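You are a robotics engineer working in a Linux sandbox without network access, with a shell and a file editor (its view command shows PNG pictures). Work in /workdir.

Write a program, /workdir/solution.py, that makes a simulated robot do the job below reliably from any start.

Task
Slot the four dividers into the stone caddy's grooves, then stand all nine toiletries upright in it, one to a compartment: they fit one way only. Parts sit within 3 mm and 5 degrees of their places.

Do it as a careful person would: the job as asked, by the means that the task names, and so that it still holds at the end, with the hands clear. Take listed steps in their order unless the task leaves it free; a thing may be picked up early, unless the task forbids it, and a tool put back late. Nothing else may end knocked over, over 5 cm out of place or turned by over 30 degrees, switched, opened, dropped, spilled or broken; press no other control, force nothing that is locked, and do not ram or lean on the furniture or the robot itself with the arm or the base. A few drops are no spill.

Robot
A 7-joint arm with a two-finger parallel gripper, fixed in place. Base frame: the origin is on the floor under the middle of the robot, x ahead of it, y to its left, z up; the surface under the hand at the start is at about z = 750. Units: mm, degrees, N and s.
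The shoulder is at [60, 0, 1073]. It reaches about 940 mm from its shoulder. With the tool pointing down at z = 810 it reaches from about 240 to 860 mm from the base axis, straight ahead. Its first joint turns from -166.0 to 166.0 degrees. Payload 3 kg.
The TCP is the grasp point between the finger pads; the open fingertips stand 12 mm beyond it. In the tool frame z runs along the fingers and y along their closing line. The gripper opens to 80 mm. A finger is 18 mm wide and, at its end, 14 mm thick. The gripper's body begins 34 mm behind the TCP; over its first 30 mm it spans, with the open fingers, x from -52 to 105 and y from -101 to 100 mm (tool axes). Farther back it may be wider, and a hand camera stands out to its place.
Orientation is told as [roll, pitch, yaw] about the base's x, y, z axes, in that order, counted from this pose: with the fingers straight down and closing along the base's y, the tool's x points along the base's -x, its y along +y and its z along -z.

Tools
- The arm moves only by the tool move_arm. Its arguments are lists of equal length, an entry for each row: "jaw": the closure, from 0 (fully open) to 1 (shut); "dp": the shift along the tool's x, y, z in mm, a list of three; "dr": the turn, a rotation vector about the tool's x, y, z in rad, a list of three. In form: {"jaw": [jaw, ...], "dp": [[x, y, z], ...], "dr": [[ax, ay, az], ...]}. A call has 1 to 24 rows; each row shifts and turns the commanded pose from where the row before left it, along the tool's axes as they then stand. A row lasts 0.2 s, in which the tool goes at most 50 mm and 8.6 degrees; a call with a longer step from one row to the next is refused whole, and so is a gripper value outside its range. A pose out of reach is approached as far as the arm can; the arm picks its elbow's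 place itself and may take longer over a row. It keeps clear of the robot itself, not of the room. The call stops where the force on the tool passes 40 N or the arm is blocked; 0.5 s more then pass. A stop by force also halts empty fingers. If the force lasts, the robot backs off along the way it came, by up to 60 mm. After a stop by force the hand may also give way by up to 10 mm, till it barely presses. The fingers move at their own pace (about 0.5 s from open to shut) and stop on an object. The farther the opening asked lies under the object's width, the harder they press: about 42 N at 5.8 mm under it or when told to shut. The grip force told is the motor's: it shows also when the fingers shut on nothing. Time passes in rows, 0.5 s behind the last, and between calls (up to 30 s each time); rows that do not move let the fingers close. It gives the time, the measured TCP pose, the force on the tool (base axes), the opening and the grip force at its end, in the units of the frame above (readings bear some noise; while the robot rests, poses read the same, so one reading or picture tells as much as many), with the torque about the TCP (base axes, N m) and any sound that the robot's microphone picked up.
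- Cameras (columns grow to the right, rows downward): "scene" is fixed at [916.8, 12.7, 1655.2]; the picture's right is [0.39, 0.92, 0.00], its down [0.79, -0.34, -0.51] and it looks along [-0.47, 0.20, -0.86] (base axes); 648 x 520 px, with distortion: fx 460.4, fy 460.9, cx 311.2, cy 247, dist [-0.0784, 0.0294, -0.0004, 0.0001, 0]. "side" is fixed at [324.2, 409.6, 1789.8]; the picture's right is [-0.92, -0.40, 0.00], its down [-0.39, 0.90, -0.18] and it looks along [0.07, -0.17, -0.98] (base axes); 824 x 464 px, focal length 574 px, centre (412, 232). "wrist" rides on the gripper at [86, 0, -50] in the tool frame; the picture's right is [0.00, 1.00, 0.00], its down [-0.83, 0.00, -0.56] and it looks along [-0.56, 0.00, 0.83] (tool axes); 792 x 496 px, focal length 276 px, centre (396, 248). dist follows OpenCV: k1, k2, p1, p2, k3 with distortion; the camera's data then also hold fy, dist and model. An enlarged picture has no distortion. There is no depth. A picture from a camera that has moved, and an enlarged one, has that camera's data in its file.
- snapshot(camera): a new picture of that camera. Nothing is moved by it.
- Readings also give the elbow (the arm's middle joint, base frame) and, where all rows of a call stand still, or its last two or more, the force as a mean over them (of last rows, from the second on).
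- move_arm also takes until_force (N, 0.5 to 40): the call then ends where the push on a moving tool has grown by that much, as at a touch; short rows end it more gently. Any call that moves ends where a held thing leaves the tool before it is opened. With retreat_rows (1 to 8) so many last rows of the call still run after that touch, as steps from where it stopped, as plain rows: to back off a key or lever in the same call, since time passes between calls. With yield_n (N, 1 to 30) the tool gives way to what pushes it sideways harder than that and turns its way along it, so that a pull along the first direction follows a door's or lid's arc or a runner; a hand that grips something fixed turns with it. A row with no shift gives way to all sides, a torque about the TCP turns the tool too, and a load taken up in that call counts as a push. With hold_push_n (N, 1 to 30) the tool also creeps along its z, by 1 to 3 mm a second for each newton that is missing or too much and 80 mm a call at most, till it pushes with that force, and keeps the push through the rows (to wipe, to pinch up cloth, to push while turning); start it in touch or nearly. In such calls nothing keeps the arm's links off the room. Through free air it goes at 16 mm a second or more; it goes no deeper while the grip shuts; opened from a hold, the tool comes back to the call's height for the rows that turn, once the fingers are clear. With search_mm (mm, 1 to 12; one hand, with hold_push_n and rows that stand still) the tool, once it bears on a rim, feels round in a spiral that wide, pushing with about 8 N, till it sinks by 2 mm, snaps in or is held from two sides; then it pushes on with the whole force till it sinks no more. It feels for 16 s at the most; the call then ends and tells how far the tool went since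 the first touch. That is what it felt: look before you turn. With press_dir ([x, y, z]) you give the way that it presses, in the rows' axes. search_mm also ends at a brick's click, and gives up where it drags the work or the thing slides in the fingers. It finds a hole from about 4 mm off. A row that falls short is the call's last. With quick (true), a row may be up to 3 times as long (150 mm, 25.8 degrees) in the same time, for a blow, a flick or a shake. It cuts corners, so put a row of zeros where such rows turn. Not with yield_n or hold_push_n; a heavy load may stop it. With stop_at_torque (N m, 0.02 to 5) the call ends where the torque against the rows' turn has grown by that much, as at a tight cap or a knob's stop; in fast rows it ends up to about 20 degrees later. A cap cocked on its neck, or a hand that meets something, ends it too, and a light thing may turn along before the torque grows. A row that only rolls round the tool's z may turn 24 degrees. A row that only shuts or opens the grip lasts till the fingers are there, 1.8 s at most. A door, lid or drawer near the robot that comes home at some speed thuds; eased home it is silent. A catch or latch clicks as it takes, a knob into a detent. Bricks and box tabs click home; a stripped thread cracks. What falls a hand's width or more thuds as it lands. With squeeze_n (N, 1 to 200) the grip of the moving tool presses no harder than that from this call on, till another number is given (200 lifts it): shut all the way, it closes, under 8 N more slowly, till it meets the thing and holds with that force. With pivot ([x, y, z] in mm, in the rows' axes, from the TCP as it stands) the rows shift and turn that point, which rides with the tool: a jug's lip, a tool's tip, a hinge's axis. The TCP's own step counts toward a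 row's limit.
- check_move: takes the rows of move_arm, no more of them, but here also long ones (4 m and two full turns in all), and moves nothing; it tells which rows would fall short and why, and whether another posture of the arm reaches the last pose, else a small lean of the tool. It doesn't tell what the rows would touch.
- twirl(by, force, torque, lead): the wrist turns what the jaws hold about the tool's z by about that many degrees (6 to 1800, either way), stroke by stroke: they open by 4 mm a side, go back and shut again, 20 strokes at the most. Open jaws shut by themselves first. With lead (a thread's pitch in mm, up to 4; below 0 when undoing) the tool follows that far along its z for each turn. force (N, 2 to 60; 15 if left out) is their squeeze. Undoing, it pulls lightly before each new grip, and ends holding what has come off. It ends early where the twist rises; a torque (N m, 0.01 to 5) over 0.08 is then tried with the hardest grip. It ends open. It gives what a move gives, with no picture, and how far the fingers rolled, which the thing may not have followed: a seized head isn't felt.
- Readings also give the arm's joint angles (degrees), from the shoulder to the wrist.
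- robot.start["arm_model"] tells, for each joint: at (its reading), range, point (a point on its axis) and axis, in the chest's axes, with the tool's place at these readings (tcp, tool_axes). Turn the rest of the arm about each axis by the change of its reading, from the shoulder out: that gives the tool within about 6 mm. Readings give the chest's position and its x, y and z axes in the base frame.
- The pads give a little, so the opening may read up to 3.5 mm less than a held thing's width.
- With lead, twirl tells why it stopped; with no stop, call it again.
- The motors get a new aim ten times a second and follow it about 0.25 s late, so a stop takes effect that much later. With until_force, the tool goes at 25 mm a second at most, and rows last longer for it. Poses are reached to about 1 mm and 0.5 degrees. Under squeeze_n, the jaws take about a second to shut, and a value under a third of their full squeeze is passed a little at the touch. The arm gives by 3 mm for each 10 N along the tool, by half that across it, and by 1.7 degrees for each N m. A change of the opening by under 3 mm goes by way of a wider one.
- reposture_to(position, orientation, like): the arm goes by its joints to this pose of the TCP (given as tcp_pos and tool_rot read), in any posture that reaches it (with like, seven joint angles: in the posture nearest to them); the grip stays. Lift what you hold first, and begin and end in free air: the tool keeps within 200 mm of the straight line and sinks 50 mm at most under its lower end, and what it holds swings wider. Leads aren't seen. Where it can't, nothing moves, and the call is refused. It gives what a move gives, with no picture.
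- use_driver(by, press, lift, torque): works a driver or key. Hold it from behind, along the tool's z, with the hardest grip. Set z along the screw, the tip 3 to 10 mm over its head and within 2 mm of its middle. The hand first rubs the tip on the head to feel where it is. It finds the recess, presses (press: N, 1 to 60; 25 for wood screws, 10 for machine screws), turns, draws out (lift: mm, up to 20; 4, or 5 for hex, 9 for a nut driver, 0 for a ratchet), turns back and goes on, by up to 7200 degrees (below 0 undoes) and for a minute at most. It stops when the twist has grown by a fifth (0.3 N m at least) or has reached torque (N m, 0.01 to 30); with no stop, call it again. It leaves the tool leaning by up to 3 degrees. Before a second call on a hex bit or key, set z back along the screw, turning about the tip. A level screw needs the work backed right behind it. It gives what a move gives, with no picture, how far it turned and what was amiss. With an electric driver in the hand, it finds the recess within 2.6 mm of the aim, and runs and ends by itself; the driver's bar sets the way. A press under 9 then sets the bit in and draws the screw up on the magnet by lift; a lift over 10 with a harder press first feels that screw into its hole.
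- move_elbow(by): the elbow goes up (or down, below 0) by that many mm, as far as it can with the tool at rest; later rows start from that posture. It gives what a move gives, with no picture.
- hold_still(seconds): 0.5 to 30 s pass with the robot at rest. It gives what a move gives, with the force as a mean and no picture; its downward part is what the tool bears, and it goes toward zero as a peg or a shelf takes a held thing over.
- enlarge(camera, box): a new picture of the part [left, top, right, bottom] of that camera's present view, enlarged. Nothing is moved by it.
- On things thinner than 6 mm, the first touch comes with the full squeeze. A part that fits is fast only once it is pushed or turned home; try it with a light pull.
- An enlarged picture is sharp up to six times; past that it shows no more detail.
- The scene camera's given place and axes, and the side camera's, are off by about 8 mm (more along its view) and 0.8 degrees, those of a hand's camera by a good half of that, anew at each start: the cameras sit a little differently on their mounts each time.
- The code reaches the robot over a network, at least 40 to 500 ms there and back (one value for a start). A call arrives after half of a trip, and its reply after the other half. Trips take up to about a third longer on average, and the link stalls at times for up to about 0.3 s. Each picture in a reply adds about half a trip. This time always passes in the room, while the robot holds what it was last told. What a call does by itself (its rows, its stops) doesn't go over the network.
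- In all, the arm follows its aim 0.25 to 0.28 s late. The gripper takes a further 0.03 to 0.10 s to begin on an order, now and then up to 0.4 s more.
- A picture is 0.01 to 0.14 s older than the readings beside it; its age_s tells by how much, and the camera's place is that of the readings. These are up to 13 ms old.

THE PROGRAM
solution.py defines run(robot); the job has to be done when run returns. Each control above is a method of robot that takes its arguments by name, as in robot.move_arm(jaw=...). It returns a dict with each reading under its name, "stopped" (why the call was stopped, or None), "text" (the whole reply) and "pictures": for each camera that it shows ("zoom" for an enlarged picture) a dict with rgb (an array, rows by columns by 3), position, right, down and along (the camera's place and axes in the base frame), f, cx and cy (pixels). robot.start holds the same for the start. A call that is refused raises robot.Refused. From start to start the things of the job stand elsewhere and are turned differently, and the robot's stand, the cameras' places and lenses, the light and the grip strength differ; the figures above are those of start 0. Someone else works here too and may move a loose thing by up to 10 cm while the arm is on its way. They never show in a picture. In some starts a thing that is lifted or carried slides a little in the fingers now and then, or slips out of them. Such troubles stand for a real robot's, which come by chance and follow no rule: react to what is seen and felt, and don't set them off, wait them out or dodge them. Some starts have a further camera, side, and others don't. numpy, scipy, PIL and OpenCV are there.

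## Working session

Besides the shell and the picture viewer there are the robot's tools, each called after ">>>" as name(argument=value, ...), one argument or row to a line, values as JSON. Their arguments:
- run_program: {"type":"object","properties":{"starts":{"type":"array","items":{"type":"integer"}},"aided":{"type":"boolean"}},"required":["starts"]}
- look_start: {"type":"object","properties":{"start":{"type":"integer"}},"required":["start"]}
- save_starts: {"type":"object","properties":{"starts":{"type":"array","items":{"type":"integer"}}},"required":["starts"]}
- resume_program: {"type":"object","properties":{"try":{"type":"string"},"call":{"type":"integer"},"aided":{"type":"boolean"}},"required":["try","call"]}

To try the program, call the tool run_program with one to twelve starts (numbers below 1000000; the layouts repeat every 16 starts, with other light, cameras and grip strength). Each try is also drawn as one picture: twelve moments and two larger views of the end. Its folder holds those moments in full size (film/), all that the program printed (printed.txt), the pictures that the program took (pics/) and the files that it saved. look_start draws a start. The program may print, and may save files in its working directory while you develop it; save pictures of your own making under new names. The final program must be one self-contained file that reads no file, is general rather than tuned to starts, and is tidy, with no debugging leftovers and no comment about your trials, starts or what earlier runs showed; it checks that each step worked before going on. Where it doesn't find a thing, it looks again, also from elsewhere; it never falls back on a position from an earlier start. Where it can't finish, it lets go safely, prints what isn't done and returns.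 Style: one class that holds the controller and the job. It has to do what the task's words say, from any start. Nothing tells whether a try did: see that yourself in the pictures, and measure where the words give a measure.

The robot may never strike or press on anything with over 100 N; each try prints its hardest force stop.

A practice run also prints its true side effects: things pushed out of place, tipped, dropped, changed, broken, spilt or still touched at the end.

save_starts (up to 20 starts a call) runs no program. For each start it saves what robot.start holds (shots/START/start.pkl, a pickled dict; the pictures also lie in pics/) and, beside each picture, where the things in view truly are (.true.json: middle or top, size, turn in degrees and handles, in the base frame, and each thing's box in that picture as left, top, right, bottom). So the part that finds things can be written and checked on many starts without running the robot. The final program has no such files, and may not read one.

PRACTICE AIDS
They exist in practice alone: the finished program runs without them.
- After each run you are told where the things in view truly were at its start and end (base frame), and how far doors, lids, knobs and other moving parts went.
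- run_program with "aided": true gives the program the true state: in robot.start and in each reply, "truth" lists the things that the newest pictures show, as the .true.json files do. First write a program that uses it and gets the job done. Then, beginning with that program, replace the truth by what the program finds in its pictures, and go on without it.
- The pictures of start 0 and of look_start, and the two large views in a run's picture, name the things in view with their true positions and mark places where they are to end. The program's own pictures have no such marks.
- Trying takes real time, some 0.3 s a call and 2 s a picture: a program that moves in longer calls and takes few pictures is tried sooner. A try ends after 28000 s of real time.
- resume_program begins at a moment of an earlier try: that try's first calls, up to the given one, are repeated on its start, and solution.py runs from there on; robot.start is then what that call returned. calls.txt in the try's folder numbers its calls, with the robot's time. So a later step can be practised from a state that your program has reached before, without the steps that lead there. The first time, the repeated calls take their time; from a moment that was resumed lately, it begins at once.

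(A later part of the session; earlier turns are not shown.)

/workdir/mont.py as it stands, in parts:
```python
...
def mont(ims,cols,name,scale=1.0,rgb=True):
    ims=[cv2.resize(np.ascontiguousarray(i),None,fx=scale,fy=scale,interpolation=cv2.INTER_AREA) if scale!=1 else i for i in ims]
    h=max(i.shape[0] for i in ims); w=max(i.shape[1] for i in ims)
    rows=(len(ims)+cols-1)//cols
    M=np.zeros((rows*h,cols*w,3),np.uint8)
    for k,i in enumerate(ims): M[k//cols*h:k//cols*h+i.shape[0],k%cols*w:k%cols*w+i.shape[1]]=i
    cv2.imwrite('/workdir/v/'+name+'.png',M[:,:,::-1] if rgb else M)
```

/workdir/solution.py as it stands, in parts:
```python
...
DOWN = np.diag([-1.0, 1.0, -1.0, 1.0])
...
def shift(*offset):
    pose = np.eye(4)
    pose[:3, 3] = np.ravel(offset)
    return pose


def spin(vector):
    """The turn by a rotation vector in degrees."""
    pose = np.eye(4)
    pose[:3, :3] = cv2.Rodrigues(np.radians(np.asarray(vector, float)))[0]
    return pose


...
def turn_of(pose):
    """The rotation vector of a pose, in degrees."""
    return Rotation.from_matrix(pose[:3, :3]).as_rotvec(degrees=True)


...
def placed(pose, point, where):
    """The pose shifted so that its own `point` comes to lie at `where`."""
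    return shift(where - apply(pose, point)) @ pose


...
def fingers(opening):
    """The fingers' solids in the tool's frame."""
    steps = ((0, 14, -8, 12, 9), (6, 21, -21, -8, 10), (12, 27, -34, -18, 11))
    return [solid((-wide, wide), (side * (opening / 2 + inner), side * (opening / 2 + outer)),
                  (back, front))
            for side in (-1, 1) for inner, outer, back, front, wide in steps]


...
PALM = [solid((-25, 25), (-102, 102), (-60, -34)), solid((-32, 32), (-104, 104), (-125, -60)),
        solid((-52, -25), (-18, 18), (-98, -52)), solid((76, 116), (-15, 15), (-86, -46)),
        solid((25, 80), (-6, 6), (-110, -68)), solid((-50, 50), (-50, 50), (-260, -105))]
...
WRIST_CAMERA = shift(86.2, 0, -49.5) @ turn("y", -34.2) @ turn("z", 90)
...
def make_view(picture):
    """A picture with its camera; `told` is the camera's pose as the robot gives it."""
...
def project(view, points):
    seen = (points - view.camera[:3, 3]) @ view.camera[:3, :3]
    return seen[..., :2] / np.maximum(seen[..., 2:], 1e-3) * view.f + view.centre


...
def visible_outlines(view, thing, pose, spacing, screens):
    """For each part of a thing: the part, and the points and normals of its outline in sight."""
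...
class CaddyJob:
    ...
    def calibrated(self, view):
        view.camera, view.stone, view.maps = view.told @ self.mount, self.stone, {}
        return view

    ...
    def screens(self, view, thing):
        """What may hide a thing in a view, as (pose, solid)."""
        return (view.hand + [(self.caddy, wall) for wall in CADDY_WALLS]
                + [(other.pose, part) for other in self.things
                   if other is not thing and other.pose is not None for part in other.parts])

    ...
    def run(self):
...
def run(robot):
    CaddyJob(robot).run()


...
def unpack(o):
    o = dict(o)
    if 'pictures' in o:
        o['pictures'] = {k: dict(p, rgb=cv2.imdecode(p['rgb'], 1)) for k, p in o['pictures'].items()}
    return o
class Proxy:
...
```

```bash
cd /workdir && cut -c1-175 runs/007_start0/out.txt | head -130
```

```text
#14 p7 t31 calib 7 0.16 [-0.  -5.5 -0.1] [568.8 272.7 758.1] -45.04
#28 p14 t60 survey F:hair=0.75 F:talc=0.69 F:rose=0.57 F:scen=0.61 F:nail=0.74 F:cott=0.86 F:soap=0.92 F:lip =0.66 F:cold=0.39
      long divider [ 100.  -122.5   -0.2] tilt 0.8 yaw -180.0 ERR [-1.1  0.5 -1.1] ttilt 0
      long divider [ -99.8 -164.6   -0.1] tilt 0.7 yaw -0.1 ERR [-0.1  0.1 -1. ] ttilt 0
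      short divider [  99.9 -164.4   -0.2] tilt 0.7 yaw -180.0 ERR [-0.8 -0.1 -1.1] ttilt 180
      short divider [-100.2 -122.7   -0.3] tilt 0.9 yaw 0.1 ERR [-0.7  0.1 -1.2] ttilt 180
      cold cream jar [293.7  40.2  -6.2] tilt 0.4 yaw 43.4 ERR [ 7.5 -3.8 -7.1] ttilt 0
      lip balm [-256.8 -170.3    0.2] tilt 1.1 yaw 46.0 ERR [-0.7  0.7 -0.8] ttilt 0
      soap carton [-216.1 -112.1    0.8] tilt 0.3 yaw 124.1 ERR [-0.2  0.3 -0.2] ttilt 0
      cotton bud box [163.9 -34.2   0.1] tilt 0.2 yaw 174.5 ERR [-0.7  0.5 -0.8] ttilt 0
      nail polish [272.1 -56.3  -0.7] tilt 0.3 yaw -179.7 ERR [-0.9 -0.5 -1.6] ttilt 0
      scent bottle [-250.4  -15.2    0.2] tilt 0.5 yaw 155.8 ERR [-0.8 -0.2 -0.7] ttilt 0
      rose water bottle [214.6  73.4  -0.2] tilt 0.7 yaw -156.1 ERR [-0.3 -0.3 -1.2] ttilt 0
      talc tin [-150.2   45.3   -0. ] tilt 0.3 yaw -175.7 ERR [-0.5  0.7 -1. ] ttilt 0
      hair oil bottle [-364.8  -20.7   -8.8] tilt 0.3 yaw 43.4 ERR [-0.7  0.4 -0.8] ttilt 0
#28 p14 t60 MOVE long divider to [-0.  9. 10.] cost 1.9 tilt 1/0 w 4 tcp [14. -0. 26.]
#30 p15 t65   refit long divider 0.77 [ 100.2 -122.     0. ] tilt 0.0 yaw 180.0 ERR [-0.8  0.6 -0.9] ttilt 0
#37 p16 t84   hold 0.77 d [0.6 0.  0.9] [ 0.  -0.7  0. ] w 3.2 [-0.  10.  52.6] tilt 0.7 yaw -0.0 ERR [-0.3 -0.1 -1.4] ttilt 0
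#40 p17 t86   hold 0.76 d [-0.  -0.   0.1] [ 0.  -0.1  0.1] w 3.2 [-0.  10.6 43.7] tilt 0.4 yaw -0.1 ERR [-0.8  0.2 -1.2] ttilt 0
#42 p18 t88   hold 0.80 d [ 0. -0. -0.] [-0.  0.  0.] w 3.2 [-0.3  8.3 43.5] tilt 0.4 yaw -0.1 ERR [-0.6 -0.2 -1.4] ttilt 0
#44 p18 t93   lower left -2.0 F [-1.5 -1.4  4.8] T [-0.03, 0.05, -0.06]
#49 p19 t99   refit long divider 0.94 [ 0.   9.1 10. ] tilt 0.0 yaw -0.0 ERR [ 0.2  0.1 -0.9] ttilt 0
#49 p19 t99 MOVE long divider to [ -0. -35.  10.] cost 3.7 tilt 1/0 w 4 tcp [ 0.  0. 26.]
#51 p20 t105   refit long divider 0.76 [-100.4 -164.2   -0. ] tilt 0.0 yaw 0.0 ERR [-0.4  0.7 -0.9] ttilt 0
#58 p21 t120   hold 0.82 d [ 0.6 -0.2 -0.2] [-0.  -0.3  0.1] w 3.5 [ -3.1 -32.8  54.7] tilt 0.3 yaw -0.0 ERR [-0.6  0.7 -1.2] ttilt 1
#61 p22 t123   hold 0.85 d [ 0.   0.1 -0. ] [-0.2  0.   0. ] w 3.5 [  3.2 -37.4  43.4] tilt 0.5 yaw -0.0 ERR [-0.4  0.1 -0.5] ttilt 1
#63 p23 t125   hold 0.81 d [ 0.4 -0.   0.1] [ 0.1 -0.1 -0. ] w 3.5 [  1.4 -34.3  43.2] tilt 0.5 yaw -0.0 ERR [ 0.6 -0.5 -0.7] ttilt 1
#65 p24 t127   hold 0.83 d [-0.4  0.  -0. ] [-0.1  0.1  0. ] w 3.5 [ -0.8 -35.   44.2] tilt 0.5 yaw -0.0 ERR [-0.5  0.6 -0.7] ttilt 1
   #67 STOP stopped in row 9: the force on the tool changed by as much as was asked; the commanded pose now lies on the row's line, as far along as the tool got F [0.6, 1.5, 0
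#69 p24 t134   lower left 0.2 F [3.7 4.  1. ] T [0.09, 0.03, 0.02]
#73 p25 t138   refit long divider 0.93 [ -1.6 -35.9  10. ] tilt 0.0 yaw 0.0 ERR [-1.8  1.5 -0.9] ttilt 0
#73 p25 t138 MOVE short divider to [39. -0. 10.] cost 5.0 tilt 10/10 w 4 tcp [28.  0. 26.]
#76 p26 t142   refit short divider 0.76 [ 100.1 -164.3    0. ] tilt 0.0 yaw 180.0 ERR [-0.7 -0.2 -0.9] ttilt 180
#83 p27 t158   hold 0.79 d [ 1.8 -0.  -0.5] [-0.  -0.7  0.1] w 3.4 [40.4 -0.8 71.9] tilt 0.8 yaw 90.0 ERR [-0.4  0.4 -1.1] ttilt 179
#86 p28 t162   hold 0.80 d [ 0. -0.  0.] [ 0.  -0.1  0. ] w 3.4 [39.4 -0.9 44.1] tilt 0.3 yaw 89.8 ERR [-1.   0.1 -0.8] ttilt 179
#88 p29 t164   hold 0.79 d [-0. -0. -0.] [0. 0. 0.] w 3.4 [38.2 -0.1 44.3] tilt 0.3 yaw 89.8 ERR [-0.2  0.5 -0.6] ttilt 179
   #90 STOP stopped in row 9: the force on the tool changed by as much as was asked; the commanded pose now lies on the row's line, as far along as the tool got F [-0.8, -0.3,
#90 p29 t168   lower left 0.2 F [-0.9 -0.4  1.7] T [0.01, 0.01, 0.04]
#94 p30 t173   refit short divider 0.88 [39.2  0.1 10. ] tilt 0.0 yaw 89.9 ERR [ 0.5  1.  -0.9] ttilt 180
#94 p30 t173 MOVE short divider to [-25.  -0.  10.] cost 5.2 tilt 1/0 w 4 tcp [-14.   0.  26.]
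#96 p31 t177   refit short divider 0.75 [-101.1 -123.    -0. ] tilt 0.0 yaw -0.1 ERR [-0.7  0.4 -0.9] ttilt 180
#103 p32 t194   hold 0.56 d [ 0.9 -0.1 -1.3] [ 0.  -0.2  0.1] w 3.7 [-26.1   3.9  86. ] tilt 0.1 yaw 89.7 ERR [ 0.  -0.1 -0.9] ttilt 180
#107 p34 t198   hold 0.45 d [ 0.1 -0.  -0.2] [ 0.1  0.2 -0. ] w 3.7 [-24.5  -1.3  44.6] tilt 0.3 yaw 90.2 ERR [-0.5  0.  -0.3] ttilt 180
#110 p36 t200   hold 0.42 d [ 0.5 -0.  -0.1] [ 0.1 -0.  -0. ] w 3.7 [-25.   -0.1  43.8] tilt 0.3 yaw 90.2 ERR [ 0.   0.3 -0.1] ttilt 180
   #112 STOP stopped in row 4: the force on the tool changed by as much as was asked; the commanded pose now lies on the row's line, as far along as the tool got F [-0.1, 0.6,
#114 p36 t208   lower left 0.0 F [-1.4 -3.4  6.1] T [-0.07, 0.08, -0.09]
#119 p37 t214   refit short divider 0.79 [-25.3  -0.   10. ] tilt 0.0 yaw 89.9 ERR [-0.1  0.6 -0.9] ttilt 180
#119 p37 t214 MOVE cold cream jar to [ 7. 38. 10.] cost 4.4 tilt 0/0 w 51 tcp [-0. -0. 48.]
#121 p38 t219   refit cold cream jar 0.92 [284.5  35.4   0. ] tilt 0.0 yaw 43.1 ERR [-1.2  0.4 -0.9] ttilt 0
#121 p38 t219 MOVE cold cream jar to [ 7. 38. 10.] cost 7.3 tilt 0/0 w 51 tcp [-0.  0. 48.]
#123 p39 t223   refit cold cream jar 0.92 [284.8  35.6   0. ] tilt 0.0 yaw 42.8 ERR [-0.8  0.3 -0.9] ttilt 0
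#130 p40 t237   hold 0.68 d [0.8 0.1 0. ] [-0.1 -0.1  0.2] w 49.8 [  4.6  39.5 114.2] tilt 0.2 yaw 59.5 ERR [ 0.1  0.4 -0.8] ttilt 0
#133 p41 t242   hold 0.72 d [0. 0. 0.] [-0.  -0.  -0.2] w 49.8 [ 9.2 41.  42.7] tilt 0.3 yaw 60.6 ERR [ 0.2 -0.8 -0.2] ttilt 0
#135 p42 t244   hold 0.76 d [-0. -0.  0.] [ 0.  -0.  -0.2] w 49.8 [ 6.9 37.9 44.5] tilt 0.3 yaw 60.8 ERR [-0.6 -0.3 -0.4] ttilt 0
#137 p42 t248   lower left 0.4 F [-0.6 -2.1  7.6] T [0.0, 0.14, 0.03]
#142 p43 t254   refit cold cream jar 0.80 [ 6.5 38.  10.1] tilt 0.0 yaw 60.8 ERR [-0.7 -0.  -0.9] ttilt 0
#142 p43 t254 MOVE lip balm to [ 57. -51.  10.] cost 0.0 tilt 1/1 w 25 tcp [-0.  0. 52.]
#144 p44 t258   refit lip balm 0.51 [-256.3 -170.9   -0. ] tilt 0.0 yaw 46.0 ERR [-0.3  0.3 -0.9] ttilt 0
#151 p45 t272   hold 0.64 d [-1.4 -0.7 -1. ] [ 0.8  2.2 -0.2] w 24.0 [ 56.4 -51.2  85.5] tilt 2.2 yaw 15.1 ERR [-1.8  0.8 -1.4] ttilt 1
#153 p46 t274   hold 0.56 d [ 0. -0. -0.] [ 0.2 -0.  -0.2] w 23.9 [ 57.5 -51.6  55.6] tilt 0.2 yaw 14.9 ERR [-1.2  0.5 -1.3] ttilt 2
#156 p47 t277   hold 0.66 d [ 0.  0. -0.] [-0.   0.  -0.1] w 23.9 [ 56.7 -50.1  44.2] tilt 0.2 yaw 15.0 ERR [-0.7  1.1 -0.8] ttilt 2
#158 p48 t279   hold 0.66 d [-0.  0.  0.] [-0.1  0.  -0. ] w 23.9 [ 56.7 -50.2  44.1] tilt 0.2 yaw 15.0 ERR [-0.8  0.2 -0.8] ttilt 2
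#160 p49 t280   hold 0.63 d [ 0. -0. -0.] [ 0.1  0.  -0. ] w 23.9 [ 56.2 -51.3  42.9] tilt 0.2 yaw 15.1 ERR [-0.9  0.7 -1. ] ttilt 2
#162 p50 t282   hold 0.59 d [-0.   0.1 -0. ] [-0.1 -0.  -0. ] w 23.9 [ 57.5 -52.2  45.2] tilt 0.2 yaw 15.1 ERR [-1.6  0.2 -0.7] ttilt 2
   #164 STOP stopped in row 9: the force on the tool changed by as much as was asked; the commanded pose now lies on the row's line, as far along as the tool got F [-0.9, 0.7,
#164 p50 t286   lower left 0.1 F [-0.4  1.  -0.3] T [-0.04, 0.02, 0.01]
#168 p51 t291   refit lip balm 0.54 [ 54.5 -51.7  10. ] tilt 0.0 yaw 15.0 ERR [-3.3  0.6 -0.9] ttilt 0
#168 p51 t291 MOVE soap carton to [57. 38. 10.] cost 0.3 tilt 0/0 w 51 tcp [ 0. -0. 58.]
#170 p52 t294   refit soap carton 0.93 [-216.3 -112.7   -0. ] tilt 0.0 yaw 124.0 ERR [-0.8  0.1 -0.9] ttilt 0
#177 p53 t308   hold 0.80 d [ 0.9 -0.5  0.1] [ 0.5 -0.3  0.2] w 50.9 [61.7 38.8 72.3] tilt 0.8 yaw 179.5 ERR [-0.3 -0.  -0.7] ttilt 1
#180 p54 t312   hold 0.82 d [-0.  0. -0.] [-0. -0. -0.] w 50.9 [56.3 36.7 45.2] tilt 0.3 yaw -179.7 ERR [-0.7 -0.1 -0.8] ttilt 1
#182 p55 t313   hold 0.85 d [-0. -0.  0.] [ 0. -0.  0.] w 50.9 [57.3 38.9 43.9] tilt 0.3 yaw -179.7 ERR [-0.4 -0.3 -1. ] ttilt 1
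#184 p56 t315   hold 0.85 d [ 0.  0. -0.] [-0.  0. -0.] w 50.9 [56.1 38.4 43.9] tilt 0.4 yaw -179.7 ERR [-0.6  0.2 -1.1] ttilt 1
#186 p57 t317   hold 0.84 d [-0.  0.  0.] [-0. -0.  0.] w 50.9 [57.8 37.7 44.5] tilt 0.3 yaw -179.7 ERR [-0.9  0.5 -0.5] ttilt 1
#188 p57 t321   lower left 0.1 F [1.1 0.2 2.4] T [0.05, 0.03, 0.0]
#193 p58 t326   refit soap carton 0.88 [56.2 36.9 10. ] tilt 0.0 yaw -179.7 ERR [-0.4  0.  -0.9] ttilt 0
#193 p58 t326 MOVE cotton bud box to [-50.  38.  10.] cost 1.0 tilt 10/10 w 51 tcp [ 7. -0. 68.]
#195 p59 t329   refit cotton bud box 0.94 [164.  -35.2   0. ] tilt 0.0 yaw 174.6 ERR [-0.2 -0.3 -0.9] ttilt 0
#202 p60 t342   hold 0.92 d [ 2.3 -0.5  0.2] [ 0.4 -0.1  0. ] w 50.7 [-46.4  37.8  90.4] tilt 0.5 yaw -179.9 ERR [-0.4 -0.1 -0.6] ttilt 0
#205 p61 t346   hold 0.92 d [-0.  0.  0.] [-0.  0. -0.] w 50.7 [-52.9  38.5  44.5] tilt 0.1 yaw -179.8 ERR [-0.4  0.4 -0.4] ttilt 0
#207 p62 t348   hold 0.91 d [-0.  0. -0.] [-0. -0.  0.] w 50.7 [-50.1  38.   44.2] tilt 0.1 yaw -179.9 ERR [-0.7  0.1 -0.7] ttilt 0
#209 p62 t352   lower left 0.0 F [-2.3  0.3  4.2] T [-0.03, 0.05, 0.03]
#214 p63 t358   refit cotton bud box 0.90 [-49.2  35.1  10. ] tilt 0.0 yaw -179.8 ERR [-0.2  0.3 -0.9] ttilt 0
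#214 p63 t358 MOVE nail polish to [ 57. -13.  10.] cost 0.1 tilt 0/0 w 15 tcp [-0.  0. 68.]
#216 p64 t362   refit nail polish 0.88 [271.7 -57.4  -0. ] tilt 0.0 yaw 178.7 ERR [-0.9 -0.1 -0.9] ttilt 0
#223 p65 t376   hold 0.47 d [-5.  -1.5  1.9] [1.2 1.8 2.9] w 14.2 [60.9 -7.7 91.2] tilt 1.9 yaw 177.0 ERR [ 4.1  1.2 -5.8] ttilt 1
#226 p66 t379   hold 0.50 d [-0.3 -0.1  1.2] [ 0.4  1.7 -0. ] w 14.2 [ 57.1 -12.3  94.1] tilt 1.9 yaw -179.8 ERR [ 5.2  2.6 -6.9] ttilt 2
#229 p67 t383   hold 0.48 d [2.6 0.2 0.5] [-0.3  4.1 -1.4] w 14.2 [ 58.6 -16.2  44.2] tilt 4.0 yaw -178.8 ERR [ 5.1  3.2 -6.9] ttilt 3
#232 p69 t385   hold 0.55 d [ -4.7  -0.  -10. ] [  0.  -18.9   3.5] w 14.2 [ 58.1 -10.   54.3] tilt 18.7 yaw 175.7 ERR [-2.2 -2.2  2.2] ttilt 7
#234 p70 t388   hold 0.58 d [3.  0.8 2. ] [-0.6  5.5 -1.7] w 14.2 [ 55.2 -15.3  43.6] tilt 5.1 yaw -178.6 ERR [-1.9 -0.6  1.5] ttilt 12
#236 p71 t390   hold 0.54 d [ 1.1 -0.1  0.7] [-0.1  2.1  0.3] w 14.2 [ 56.5 -13.9  42.7] tilt 2.5 yaw 179.8 ERR [-0.8 -1.1  0.7] ttilt 7
   #238 STOP stopped in row 9: the force on the tool changed by as much as was asked; the commanded pose now lies on the row's line, as far along as the tool got F [-1.4, 0.6,
   #240 STOP stopped in row 2: the force on the tool changed by as much as was asked; the commanded pose now lies on the row's line, as far along as the tool got F [-0.3, -0.7
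#240 p71 t397   lower left 2.4 F [-0.2 -0.9  1.8] T [-0.01, -0.02, 0.03]
#245 p72 t403   refit nail polish 0.53 [ 56.2 -15.4  10. ] tilt 0.0 yaw -176.9 ERR [-0.4  0.  -1. ] ttilt 0
#245 p72 t403 MOVE scent bottle to [-50. -51.  10.] cost 0.2 tilt 1/0 w 18 tcp [ 0. -0. 78.]
#247 p73 t409   refit scent bottle 0.58 [-249.9  -15.5    0. ] tilt 0.0 yaw 155.1 ERR [ 0.2 -0.5 -0.9] ttilt 0
#254 p74 t421   hold 0.77 d [ 1.5  0.4 -1.7] [-0.3 -0.3  0.1] w 17.5 [-48.  -49.3  56.7] tilt 0.3 yaw 179.7 ERR [ 0.   1.  -0.2] ttilt 0
#257 p75 t424   hold 0.64 d [-0.1 -0.   0. ] [ 0.  -0.1 -0.2] w 17.5 [-49.7 -51.   43.5] tilt 0.3 yaw -179.6 ERR [ 0.7 -0.  -0.5] ttilt 0
#259 p75 t428   lower left 0.1 F [-0.8 -1.5  2.5] T [-0.01, 0.06, 0.03]
#264 p76 t434   refit scent bottle 0.33 [-50.6 -50.9   9.9] tilt 0.0 yaw -179.5 ERR [ 0.   0.5 -1. ] ttilt 0
#264 p76 t434 MOVE rose water bottle to [  7. -51.  10.] cost 0.5 tilt 0/1 w 25 tcp [ 0. -0. 71.]
#267 p77 t443   refit rose water bottle 0.66 [213.8  71.6  -0. ] tilt 0.0 yaw -157.0 ERR [-0.5 -0.  -0.9] ttilt 0
#274 p78 t456   hold 0.51 d [-1.5  0.9  1.6] [-0.8  0.6 -0.5] w 24.6 [ 13.8 -49.3 113.7] tilt 1.2 yaw -179.4 ERR [ 0.3  0.1 -2.3] ttilt 1
#277 p79 t461   hold 0.49 d [-2.6 -0.4 -0.4] [ 0.3 -1.9  0.3] w 24.6 [  5.9 -50.9  42.7] tilt 1.8 yaw 179.8 ERR [ 1.  -1.2 -1.3] ttilt 0
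#279 p80 t463   hold 0.66 d [ 0.  -0.1 -2. ] [0.1 0.2 0.2] w 24.6 [  7.  -51.2  46.2] tilt 0.3 yaw 179.7 ERR [ 0.6 -1.2  1.2] ttilt 1
   #281 STOP stopped in row 9: the force on the tool changed by as much as was asked; the commanded pose now lies on the row's line, as far along as the tool got F [0.1, -0.9,
#283 p80 t469   lower left 1.6 F [-1.1 -0.6  8.4] T [-0.2, -0.03, -0.08]
#288 p81 t475   refit rose water bottle 0.48 [  4.5 -50.5  10. ] tilt 0.0 yaw 179.5 ERR [-0.8  0.8 -0.9] ttilt 0
#288 p81 t475 MOVE talc tin to [  7. -13.  10.] cost 1.5 tilt 0/0 w 26 tcp [ -0.  -0. 112.]
#291 p82 t485   refit talc tin 0.85 [-149.8   44.4   -0. ] tilt 0.0 yaw -175.0 ERR [-0.7  0.1 -0.9] ttilt 0
#298 p83 t496   hold 0.81 d [-0.1 -1.2  2.1] [ 0.6 -0.  -0. ] w 25.2 [  5.1 -12.9 120.5] tilt 0.8 yaw -180.0 ERR [-0.2  0.4 -0.4] ttilt 1
#301 p84 t502   hold 0.64 d [-0.8  0.6 -0.1] [-0.4 -0.7  0.1] w 25.2 [  7.3 -14.4  45.6] tilt 0.8 yaw 180.0 ERR [ 0.   0.  -0.4] ttilt 0
#303 p85 t504   hold 0.64 d [0.  0.2 0. ] [-0.1  0.1 -0.1] w 25.2 [  6.5 -12.8  43.6] tilt 0.1 yaw -179.8 ERR [ 0.2  0.1 -0.3] ttilt 1
#305 p85 t508   lower left 0.4 F [0.2 1.7 2.2] T [0.02, 0.02, -0.02]
#310 p86 t513   refit talc tin 0.61 [  7.8 -12.7  10. ] tilt 0.0 yaw 179.9 ERR [-0.7  0.2 -1. ] ttilt 0
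#310 p86 t513 MOVE hair oil bottle to [-50. -13.  10.] cost 0.4 tilt 0/0 w 20 tcp [ -0.   0. 113.]
#313 p87 t522   refit hair oil bottle 0.56 [-365.4  -20.7   -9. ] tilt 0.0 yaw 43.6 ERR [-1.   0.6 -0.9] ttilt 0
#320 p88 t535   hold 0.46 d [-0.1 -0.7 -0.8] [ 0.4 -0.1 -0.4] w 19.2 [-49.4 -13.9 120. ] tilt 0.4 yaw 15.4 ERR [-0.7  1.1  0.1] ttilt 0
#324 p90 t540   hold 0.29 d [-40.   -2.2 -10.8] [  0.8 -23.9   1.2] w 19.2 [-11.5 -16.2  55. ] tilt 23.8 yaw 14.9 ERR [  9.  -10.6   4.9] ttilt 0
#327 p92 t543   hold 0.34 d [19.4 -2.1 13.5] [ 0.8 15.4  1.1] w 19.2 [-72.4 -13.4  40.8] tilt 15.3 yaw 13.6 ERR [ 4.  -7.  -8.2] ttilt 24
#330 p94 t546   hold 0.23 d [ 2.5  0.1 -4.1] [ 0.2 -1.  -0.1] w 19.2 [-53.2 -13.   47.9] tilt 0.8 yaw 13.6 ERR [ 3.5 -6.2 -1. ] ttilt 9
#333 p96 t548   hold 0.27 d [-1.7  0.1 -0.4] [-0.2 -1.  -0.4] w 19.2 [-48.1 -13.9  44.5] tilt 1.4 yaw 13.9 ERR [ 4.  -6.  -1.5] ttilt 9
   #335 STOP stopped in row 4: the force on the tool changed by as much as was asked; the commanded pose now lies on the row's line, as far along as the tool got F [-1.0, -1.7
   #337 STOP stopped in row 3: the force on the tool changed by as much as was asked; the commanded pose now lies on the row's line, as far along as the tool got F [-0.5, -0.8
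#337 p96 t555   lower left 27.7 F [ 0.  -1.2  0.9] T [-0.05, 0.06, 0.0]
#341 p98 t558   hold 0.32 d [ 0.4 -0.1  0.1] [0.2 0.2 0.1] w 19.2 [-50.3 -13.  122.8] tilt 0.1 yaw 15.1 ERR [ 4.1 -6.  -1.1] ttilt 11
#344 p100 t561   hold 0.29 d [1.5 0.8 0. ] [-0.4  0.7 -0.6] w 19.2 [-53.8 -12.9 122.1] tilt 0.9 yaw 15.7 ERR [ 3.9 -5.3 -1.9] ttilt 11
#348 p102 t568   hold 0.25 d [-0.6 -0.9  0.2] [ 0.3 -0.1  0.3] w 19.2 [-48.3 -12.6  43.6] tilt 0.5 yaw 14.6 ERR [ 4.  -6.6 -1.4] ttilt 10
#351 p104 t570   hold 0.29 d [-1.8 -0.1 -0.6] [ 0.2 -1.2  0.3] w 19.2 [-47.9 -14.2  44.4] tilt 1.4 yaw 14.2 ERR [ 4.4 -7.1 -1.5] ttilt 10
```

View /workdir/runs/007_start0/film.png

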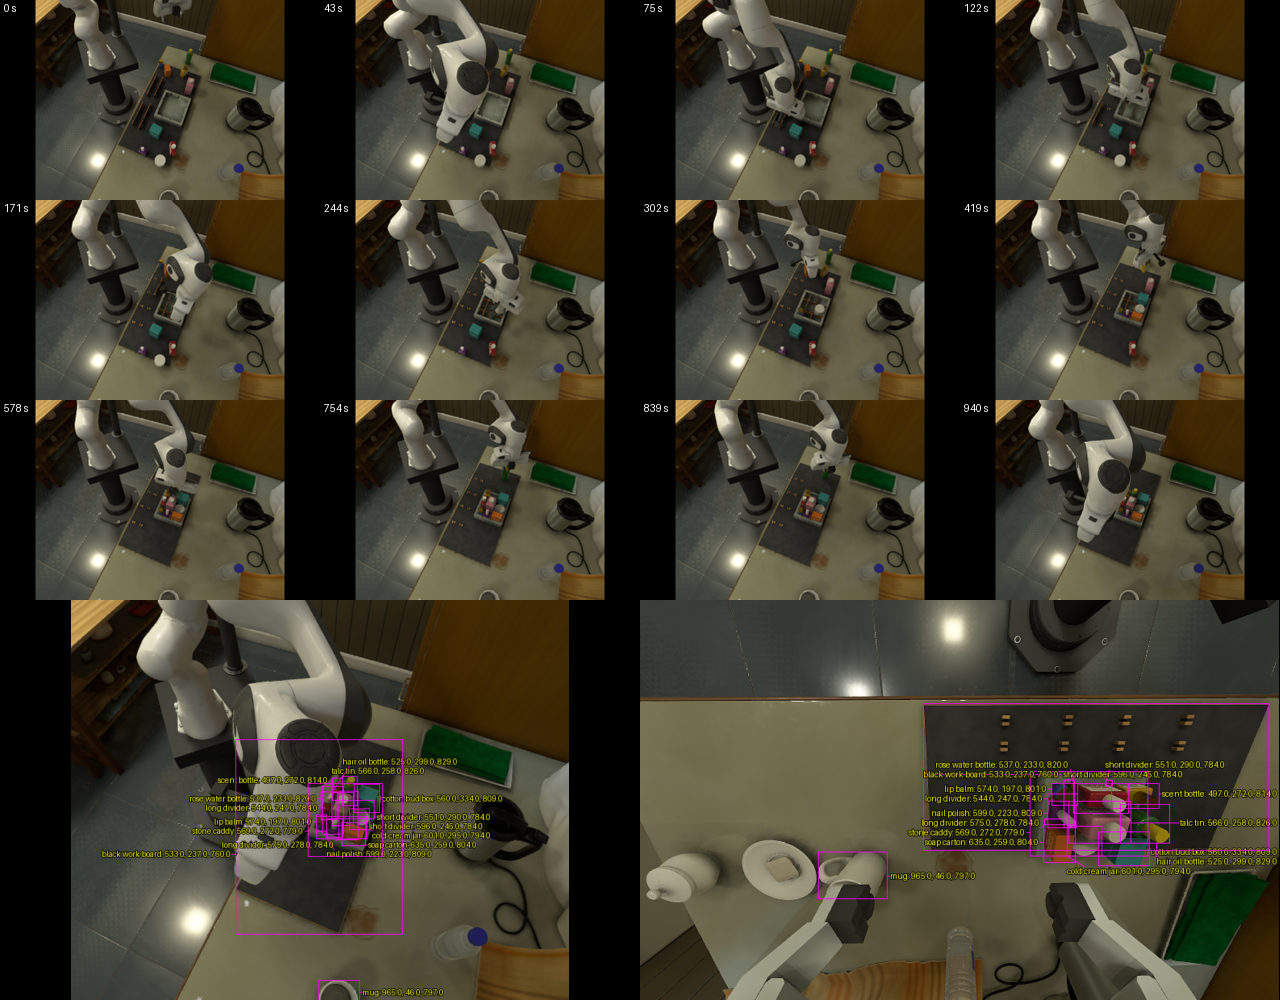

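```bash
cd /workdir && cat > rec.py <<'EOF'
import pickle,numpy as np,cv2,mont,sys
from solution import *
def load(run):
    L=[]
    with open(f'/workdir/runs/{run}/rec.pkl','rb') as f:
        while True:
            try: L.append(pickle.load(f))
            except Exception: return L
def read(o):
    p=shift(o['tcp_pos']); p[:3,:3]=Rotation.from_euler('xyz',o['tool_rot'],degrees=True).as_matrix(); return p@DOWN
def pic(L,n): return list(unpack(L[n][2])['pictures'].values())[0]
EOF
python3 - <<'EOF'
import sys; sys.path.insert(0,'/workdir')
from rec import *
L=load('007_start0'); cmd=read(L[0][2])
for n,(name,k,o) in enumerate(L[:68]):
    if name=='move_arm':
        d=0
        for dp,dr in zip(k['dp'],k['dr']): cmd=cmd@shift(dp)@spin(np.degrees(dr)); d+=norm(dp)
        r=read(o)
        if n>27: print(n,'rows',len(k['dp']),'last %.0f/%.0f'%(norm(k['dp'][-1]),np.degrees(norm(k['dr'][-1]))),'G' if 'until_force' in k else '',(r-cmd)[:3,3],turn_of(r@inv(cmd)),np.array(o['force']),o['time'],np.array(o['joint angles'])[[2,4]])
    elif n>27:
        p=pic(L,n); t=make_view(p).told@inv(WRIST_CAMERA); print(n,'   pic',(t-cmd)[:3,3],turn_of(t@inv(cmd)),p.get('age_s'))
mont.mont([pic(L,n)['rgb'] for n in (223,229,320,323,151,274)],3,'hold',0.62)
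EOF
```

```text
28    pic [-0.2 -0.5  1.2] [ 0.3 -0.   0.3] 0.031
29 rows 16 last 10/7  [ 1.6 -0.   0.4] [0.  0.1 0.3] [ 0.9 -0.6 -0.1] 65.1 [-7.4  0.3]
30    pic [ 1.9 -0.4  0.3] [-0.   0.1  0.2] 0.04
31 rows 2 last 0/0  [ 2.1 -0.4  0.2] [-0.  -0.   0.2] [ 0.9 -1.  -0.5] 67.5 [-7.4  0.2]
32 rows 1 last 2/1  [ 1.4 -0.1  0.3] [0.1 0.1 0.2] [-0.7  0.4 -0.5] 68.6 [-7.3  1.3]
33 rows 9 last 15/0 G [ 0.8 -0.5  0.5] [0.1 0.3 0.2] [ 0.4 -0.3  0.4] 74.9 [-6.1  8. ]
34 rows 2 last 0/0  [ 1.  -0.2  0.7] [0.1 0.1 0.3] [1.1 1.7 0.9] 76.4 [-6.1  8. ]
35 rows 2 last 27/0  [-1.5 -0.5  1.1] [0.1 0.1 0.1] [-0.2  0.3  0.2] 77.7 [-7.7  4.9]
36 rows 24 last 6/7  [-0.  -0.2  0.1] [0.1 0.1 0. ] [ 0.2  0.4 -0.4] 83.7 [-36.5  31.9]
37    pic [-0.6 -0.2  0.5] [0.1 0.1 0.1] 0.03
38 rows 1 last 1/1  [ 0.1 -0.3  0.5] [-0.1 -0.  -0. ] [ 0.5 -0.1  0.8] 85.3 [-36.3  32.1]
39 rows 1 last 9/0 G [1.1 0.9 0.1] [-0.1 -0.  -0. ] [0.1 0.9 0. ] 86.5 [-35.4  32.9]
40    pic [0.4 1.1 0.4] [-0.1 -0.   0.1] 0.04
41 rows 1 last 2/0 G [ 0.1  0.6 -0.1] [-0.1 -0.   0.1] [ 0.7 -0.1  0. ] 88.2 [-35.5  32.8]
42    pic [-0.2  0.8 -0.1] [-0.1 -0.   0.1] 0.048
43 rows 1 last 1/0 G [ 0.3 -0.1 -0.7] [-0.1 -0.   0.1] [-0.9 -0.1  0.5] 89.9 [-35.4  32.8]
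44 rows 9 last 4/0 G [-0.3  1.1  1.3] [-0.2 -0.1  0.1] [-2.4 -1.5  5.3] 92.6 [-32.1  35.6]
45 rows 2 last 0/0  [-0.2  1.2  1.3] [-0.2 -0.1  0.1] [0.4 0.8 0.3] 94.5 [-32.1  35.5]
46 rows 4 last 31/0  [ 1.8  0.5 -1.3] [-0.2 -0.1  0.1] [-0.6  0.1 -0.3] 96.2 [-41.1  23. ]
47 rows 1 last 2/0  [ 0.7  0.7 -1.1] [-0.2 -0.2  0.1] [ 0.1 -0.8  0.1] 97.3 [-41.3  22.7]
48 rows 2 last 0/0  [ 0.7  0.9 -1. ] [-0.2 -0.1  0.1] [ 0.4 -0.2 -0.2] 98.9 [-41.3  22.7]
49    pic [ 0.4  0.8 -1. ] [-0.2 -0.1  0.1] 0.05
50 rows 24 last 9/7  [ 1.1 -0.5  0. ] [ 0.1 -0.1  0.5] [-0.1  0.6 -0.3] 105.4 [-34.7 -11.7]
51    pic [ 1.3 -0.1  0.3] [0.1 0.1 0.3] 0.044
52 rows 2 last 0/0  [ 1.4 -0.4  0. ] [0.1 0.1 0.3] [ 0.3  0.  -0.2] 107.8 [-34.7 -11.6]
53 rows 1 last 2/1  [ 1.3 -0.7  0. ] [ 0.2 -0.2  0.4] [ 1.3 -0.4  0. ] 108.8 [-34.1 -13. ]
54 rows 9 last 15/0 G [ 1.5  0.2 -1. ] [ 0.1 -0.1  0.3] [-0.3  0.6  0.8] 115.2 [-19.9  29.9]
55 rows 2 last 0/0  [ 1.3  0.2 -0.3] [ 0.2 -0.1  0.4] [-0.5 -0.5  0.9] 116.8 [-19.9  29.9]
56 rows 2 last 27/0  [ 1.2 -0.5 -0.6] [ 0.1 -0.1  0.3] [ 0.1  0.  -1.7] 118.3 [-35.3   8.7]
57 rows 5 last 33/0  [0.8 4.9 0.2] [ 0.1 -0.1  0.4] [ 0.4  0.8 -0.2] 120.1 [-28.8  22.1]
58    pic [-0.2  5.   0.6] [ 0.2 -0.1  0.4] 0.039
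59 rows 1 last 4/0  [0.8 3.8 0.7] [-0.1  0.1  0.3] [-1.4 -0.3  0.8] 121.9 [-30.8  22.8]
60 rows 2 last 5/0 G [ 0.8  1.1 -0.3] [-0.1  0.1  0.4] [-0.6 -0.1 -0.5] 123.2 [-29.5  24. ]
61    pic [0.5 1.3 0. ] [-0.   0.2  0.4] 0.036
62 rows 1 last 4/0 G [ 2.   0.8 -0.9] [-0.1  0.1  0.4] [1.2 0.1 0.5] 125.2 [-29.3  23.9]
63    pic [ 1.7  1.  -0.7] [-0.1  0.2  0.4] 0.042
64 rows 1 last 2/0 G [ 1.6  1.  -0.5] [-0.1  0.1  0.4] [-0.4  0.  -0.4] 126.8 [-29.4  23.7]
65    pic [ 1.4  1.3 -0.4] [-0.   0.2  0.4] 0.03
66 rows 1 last 1/0 G [ 0.7  0.8 -0.5] [-0.1  0.1  0.4] [-0.2 -0.6 -1. ] 128.5 [-29.4  23.7]
67 rows 9 last 4/0 G [1.  0.3 9.2] [ 0.2 -0.2  0.4] [0.6 1.5 0.3] 131.1 [-25.9  26.4]
```

View /workdir/v/hold.png

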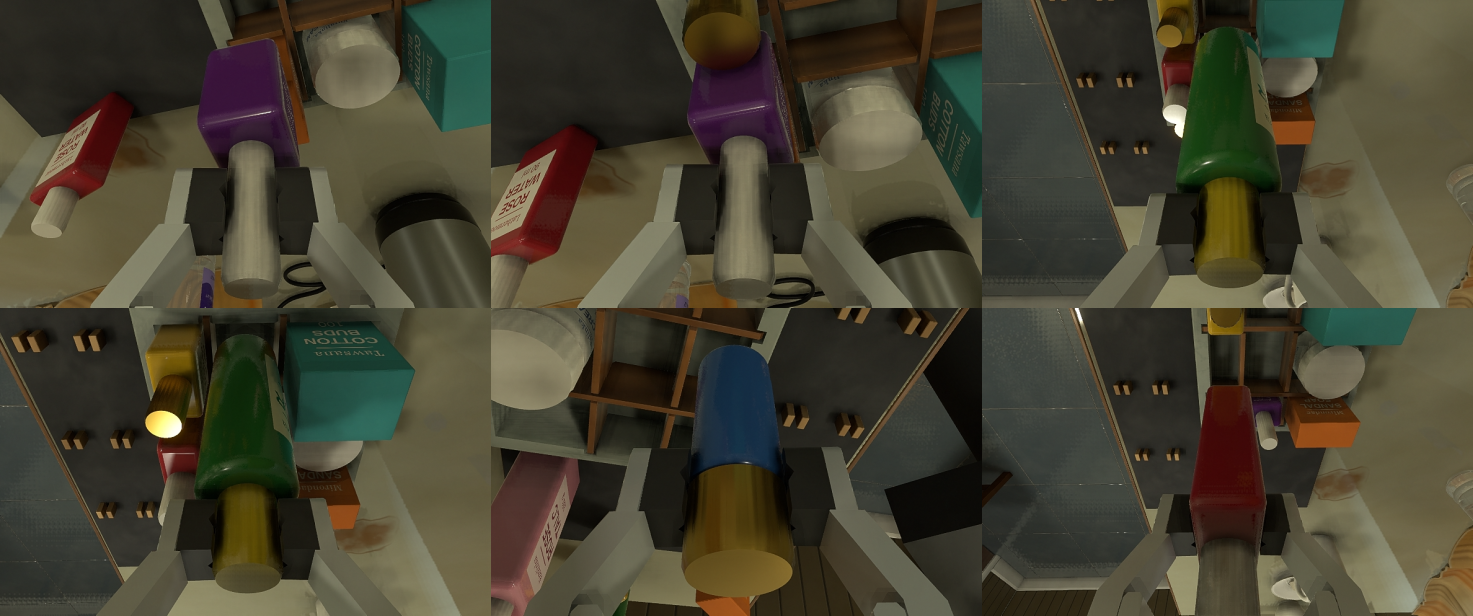

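```bash
cd /workdir && cp solution.py sol_007.py && cat >> rec.py <<'EOF'
def draw(j,view,th,pose,col=(0,255,0),im=None):
    im=view.rgb.astype(np.uint8).copy() if im is None else im
    if im.mean()<70: im[:]=(255*(im/255.)**0.7).astype(np.uint8)
    for part,pts,nr in visible_outlines(view,th,pose,1.5,j.screens(view,th)):
        for p in project(view,pts): cv2.circle(im,(int(p[0]*8),int(p[1]*8)),6,col,-1,cv2.LINE_AA,3)
    return im
EOF
cat > t_hold.py <<'EOF'
from rec import *
import io,contextlib,copy
class D(Dev):
    def measure_hold(s):
        s.log.append((s.robot.n+1,copy.deepcopy(s.things),s.things.index(s.held) if 0 else [t is s.held for t in s.things].index(True),s.hold.copy(),s.width)); return super().measure_hold()
p=Proxy(None,'runs/007_start0/rec.pkl',330); j=D(p); j.log=[]
with contextlib.redirect_stdout(io.StringIO()):
    try: j.run()
    except BaseException as e: err=e
print(err); pickle.dump((j.log,j.mount,j.stone,j.caddy),open('/tmp/hold.pkl','wb'))
L=load('007_start0'); ims=[]
for n,things,i,hold,w in j.log:
    if n in (151,223,254,274,298,320):
        j.things=things; v=make_view(pic(L,n)); tool=v.told@inv(WRIST_CAMERA); v.hand=[(tool,q) for q in fingers(w)+PALM[:1]]; j.calibrated(v)
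        th=things[i]; t=[t for t in L[n][2]['truth'] if t['name']==th.name][0]
        pose=placed(tool@hold,(0,0,th.height/2),np.array(t['centre'])+(-0.4,0.3,-0.9))
        ims.append(draw(j,v,th,pose)[:,230:560])
mont.mont(ims,6,'hold',1)
EOF
python3 t_hold.py
```

```text
'NoneType' object has no attribute 'move_arm'
```

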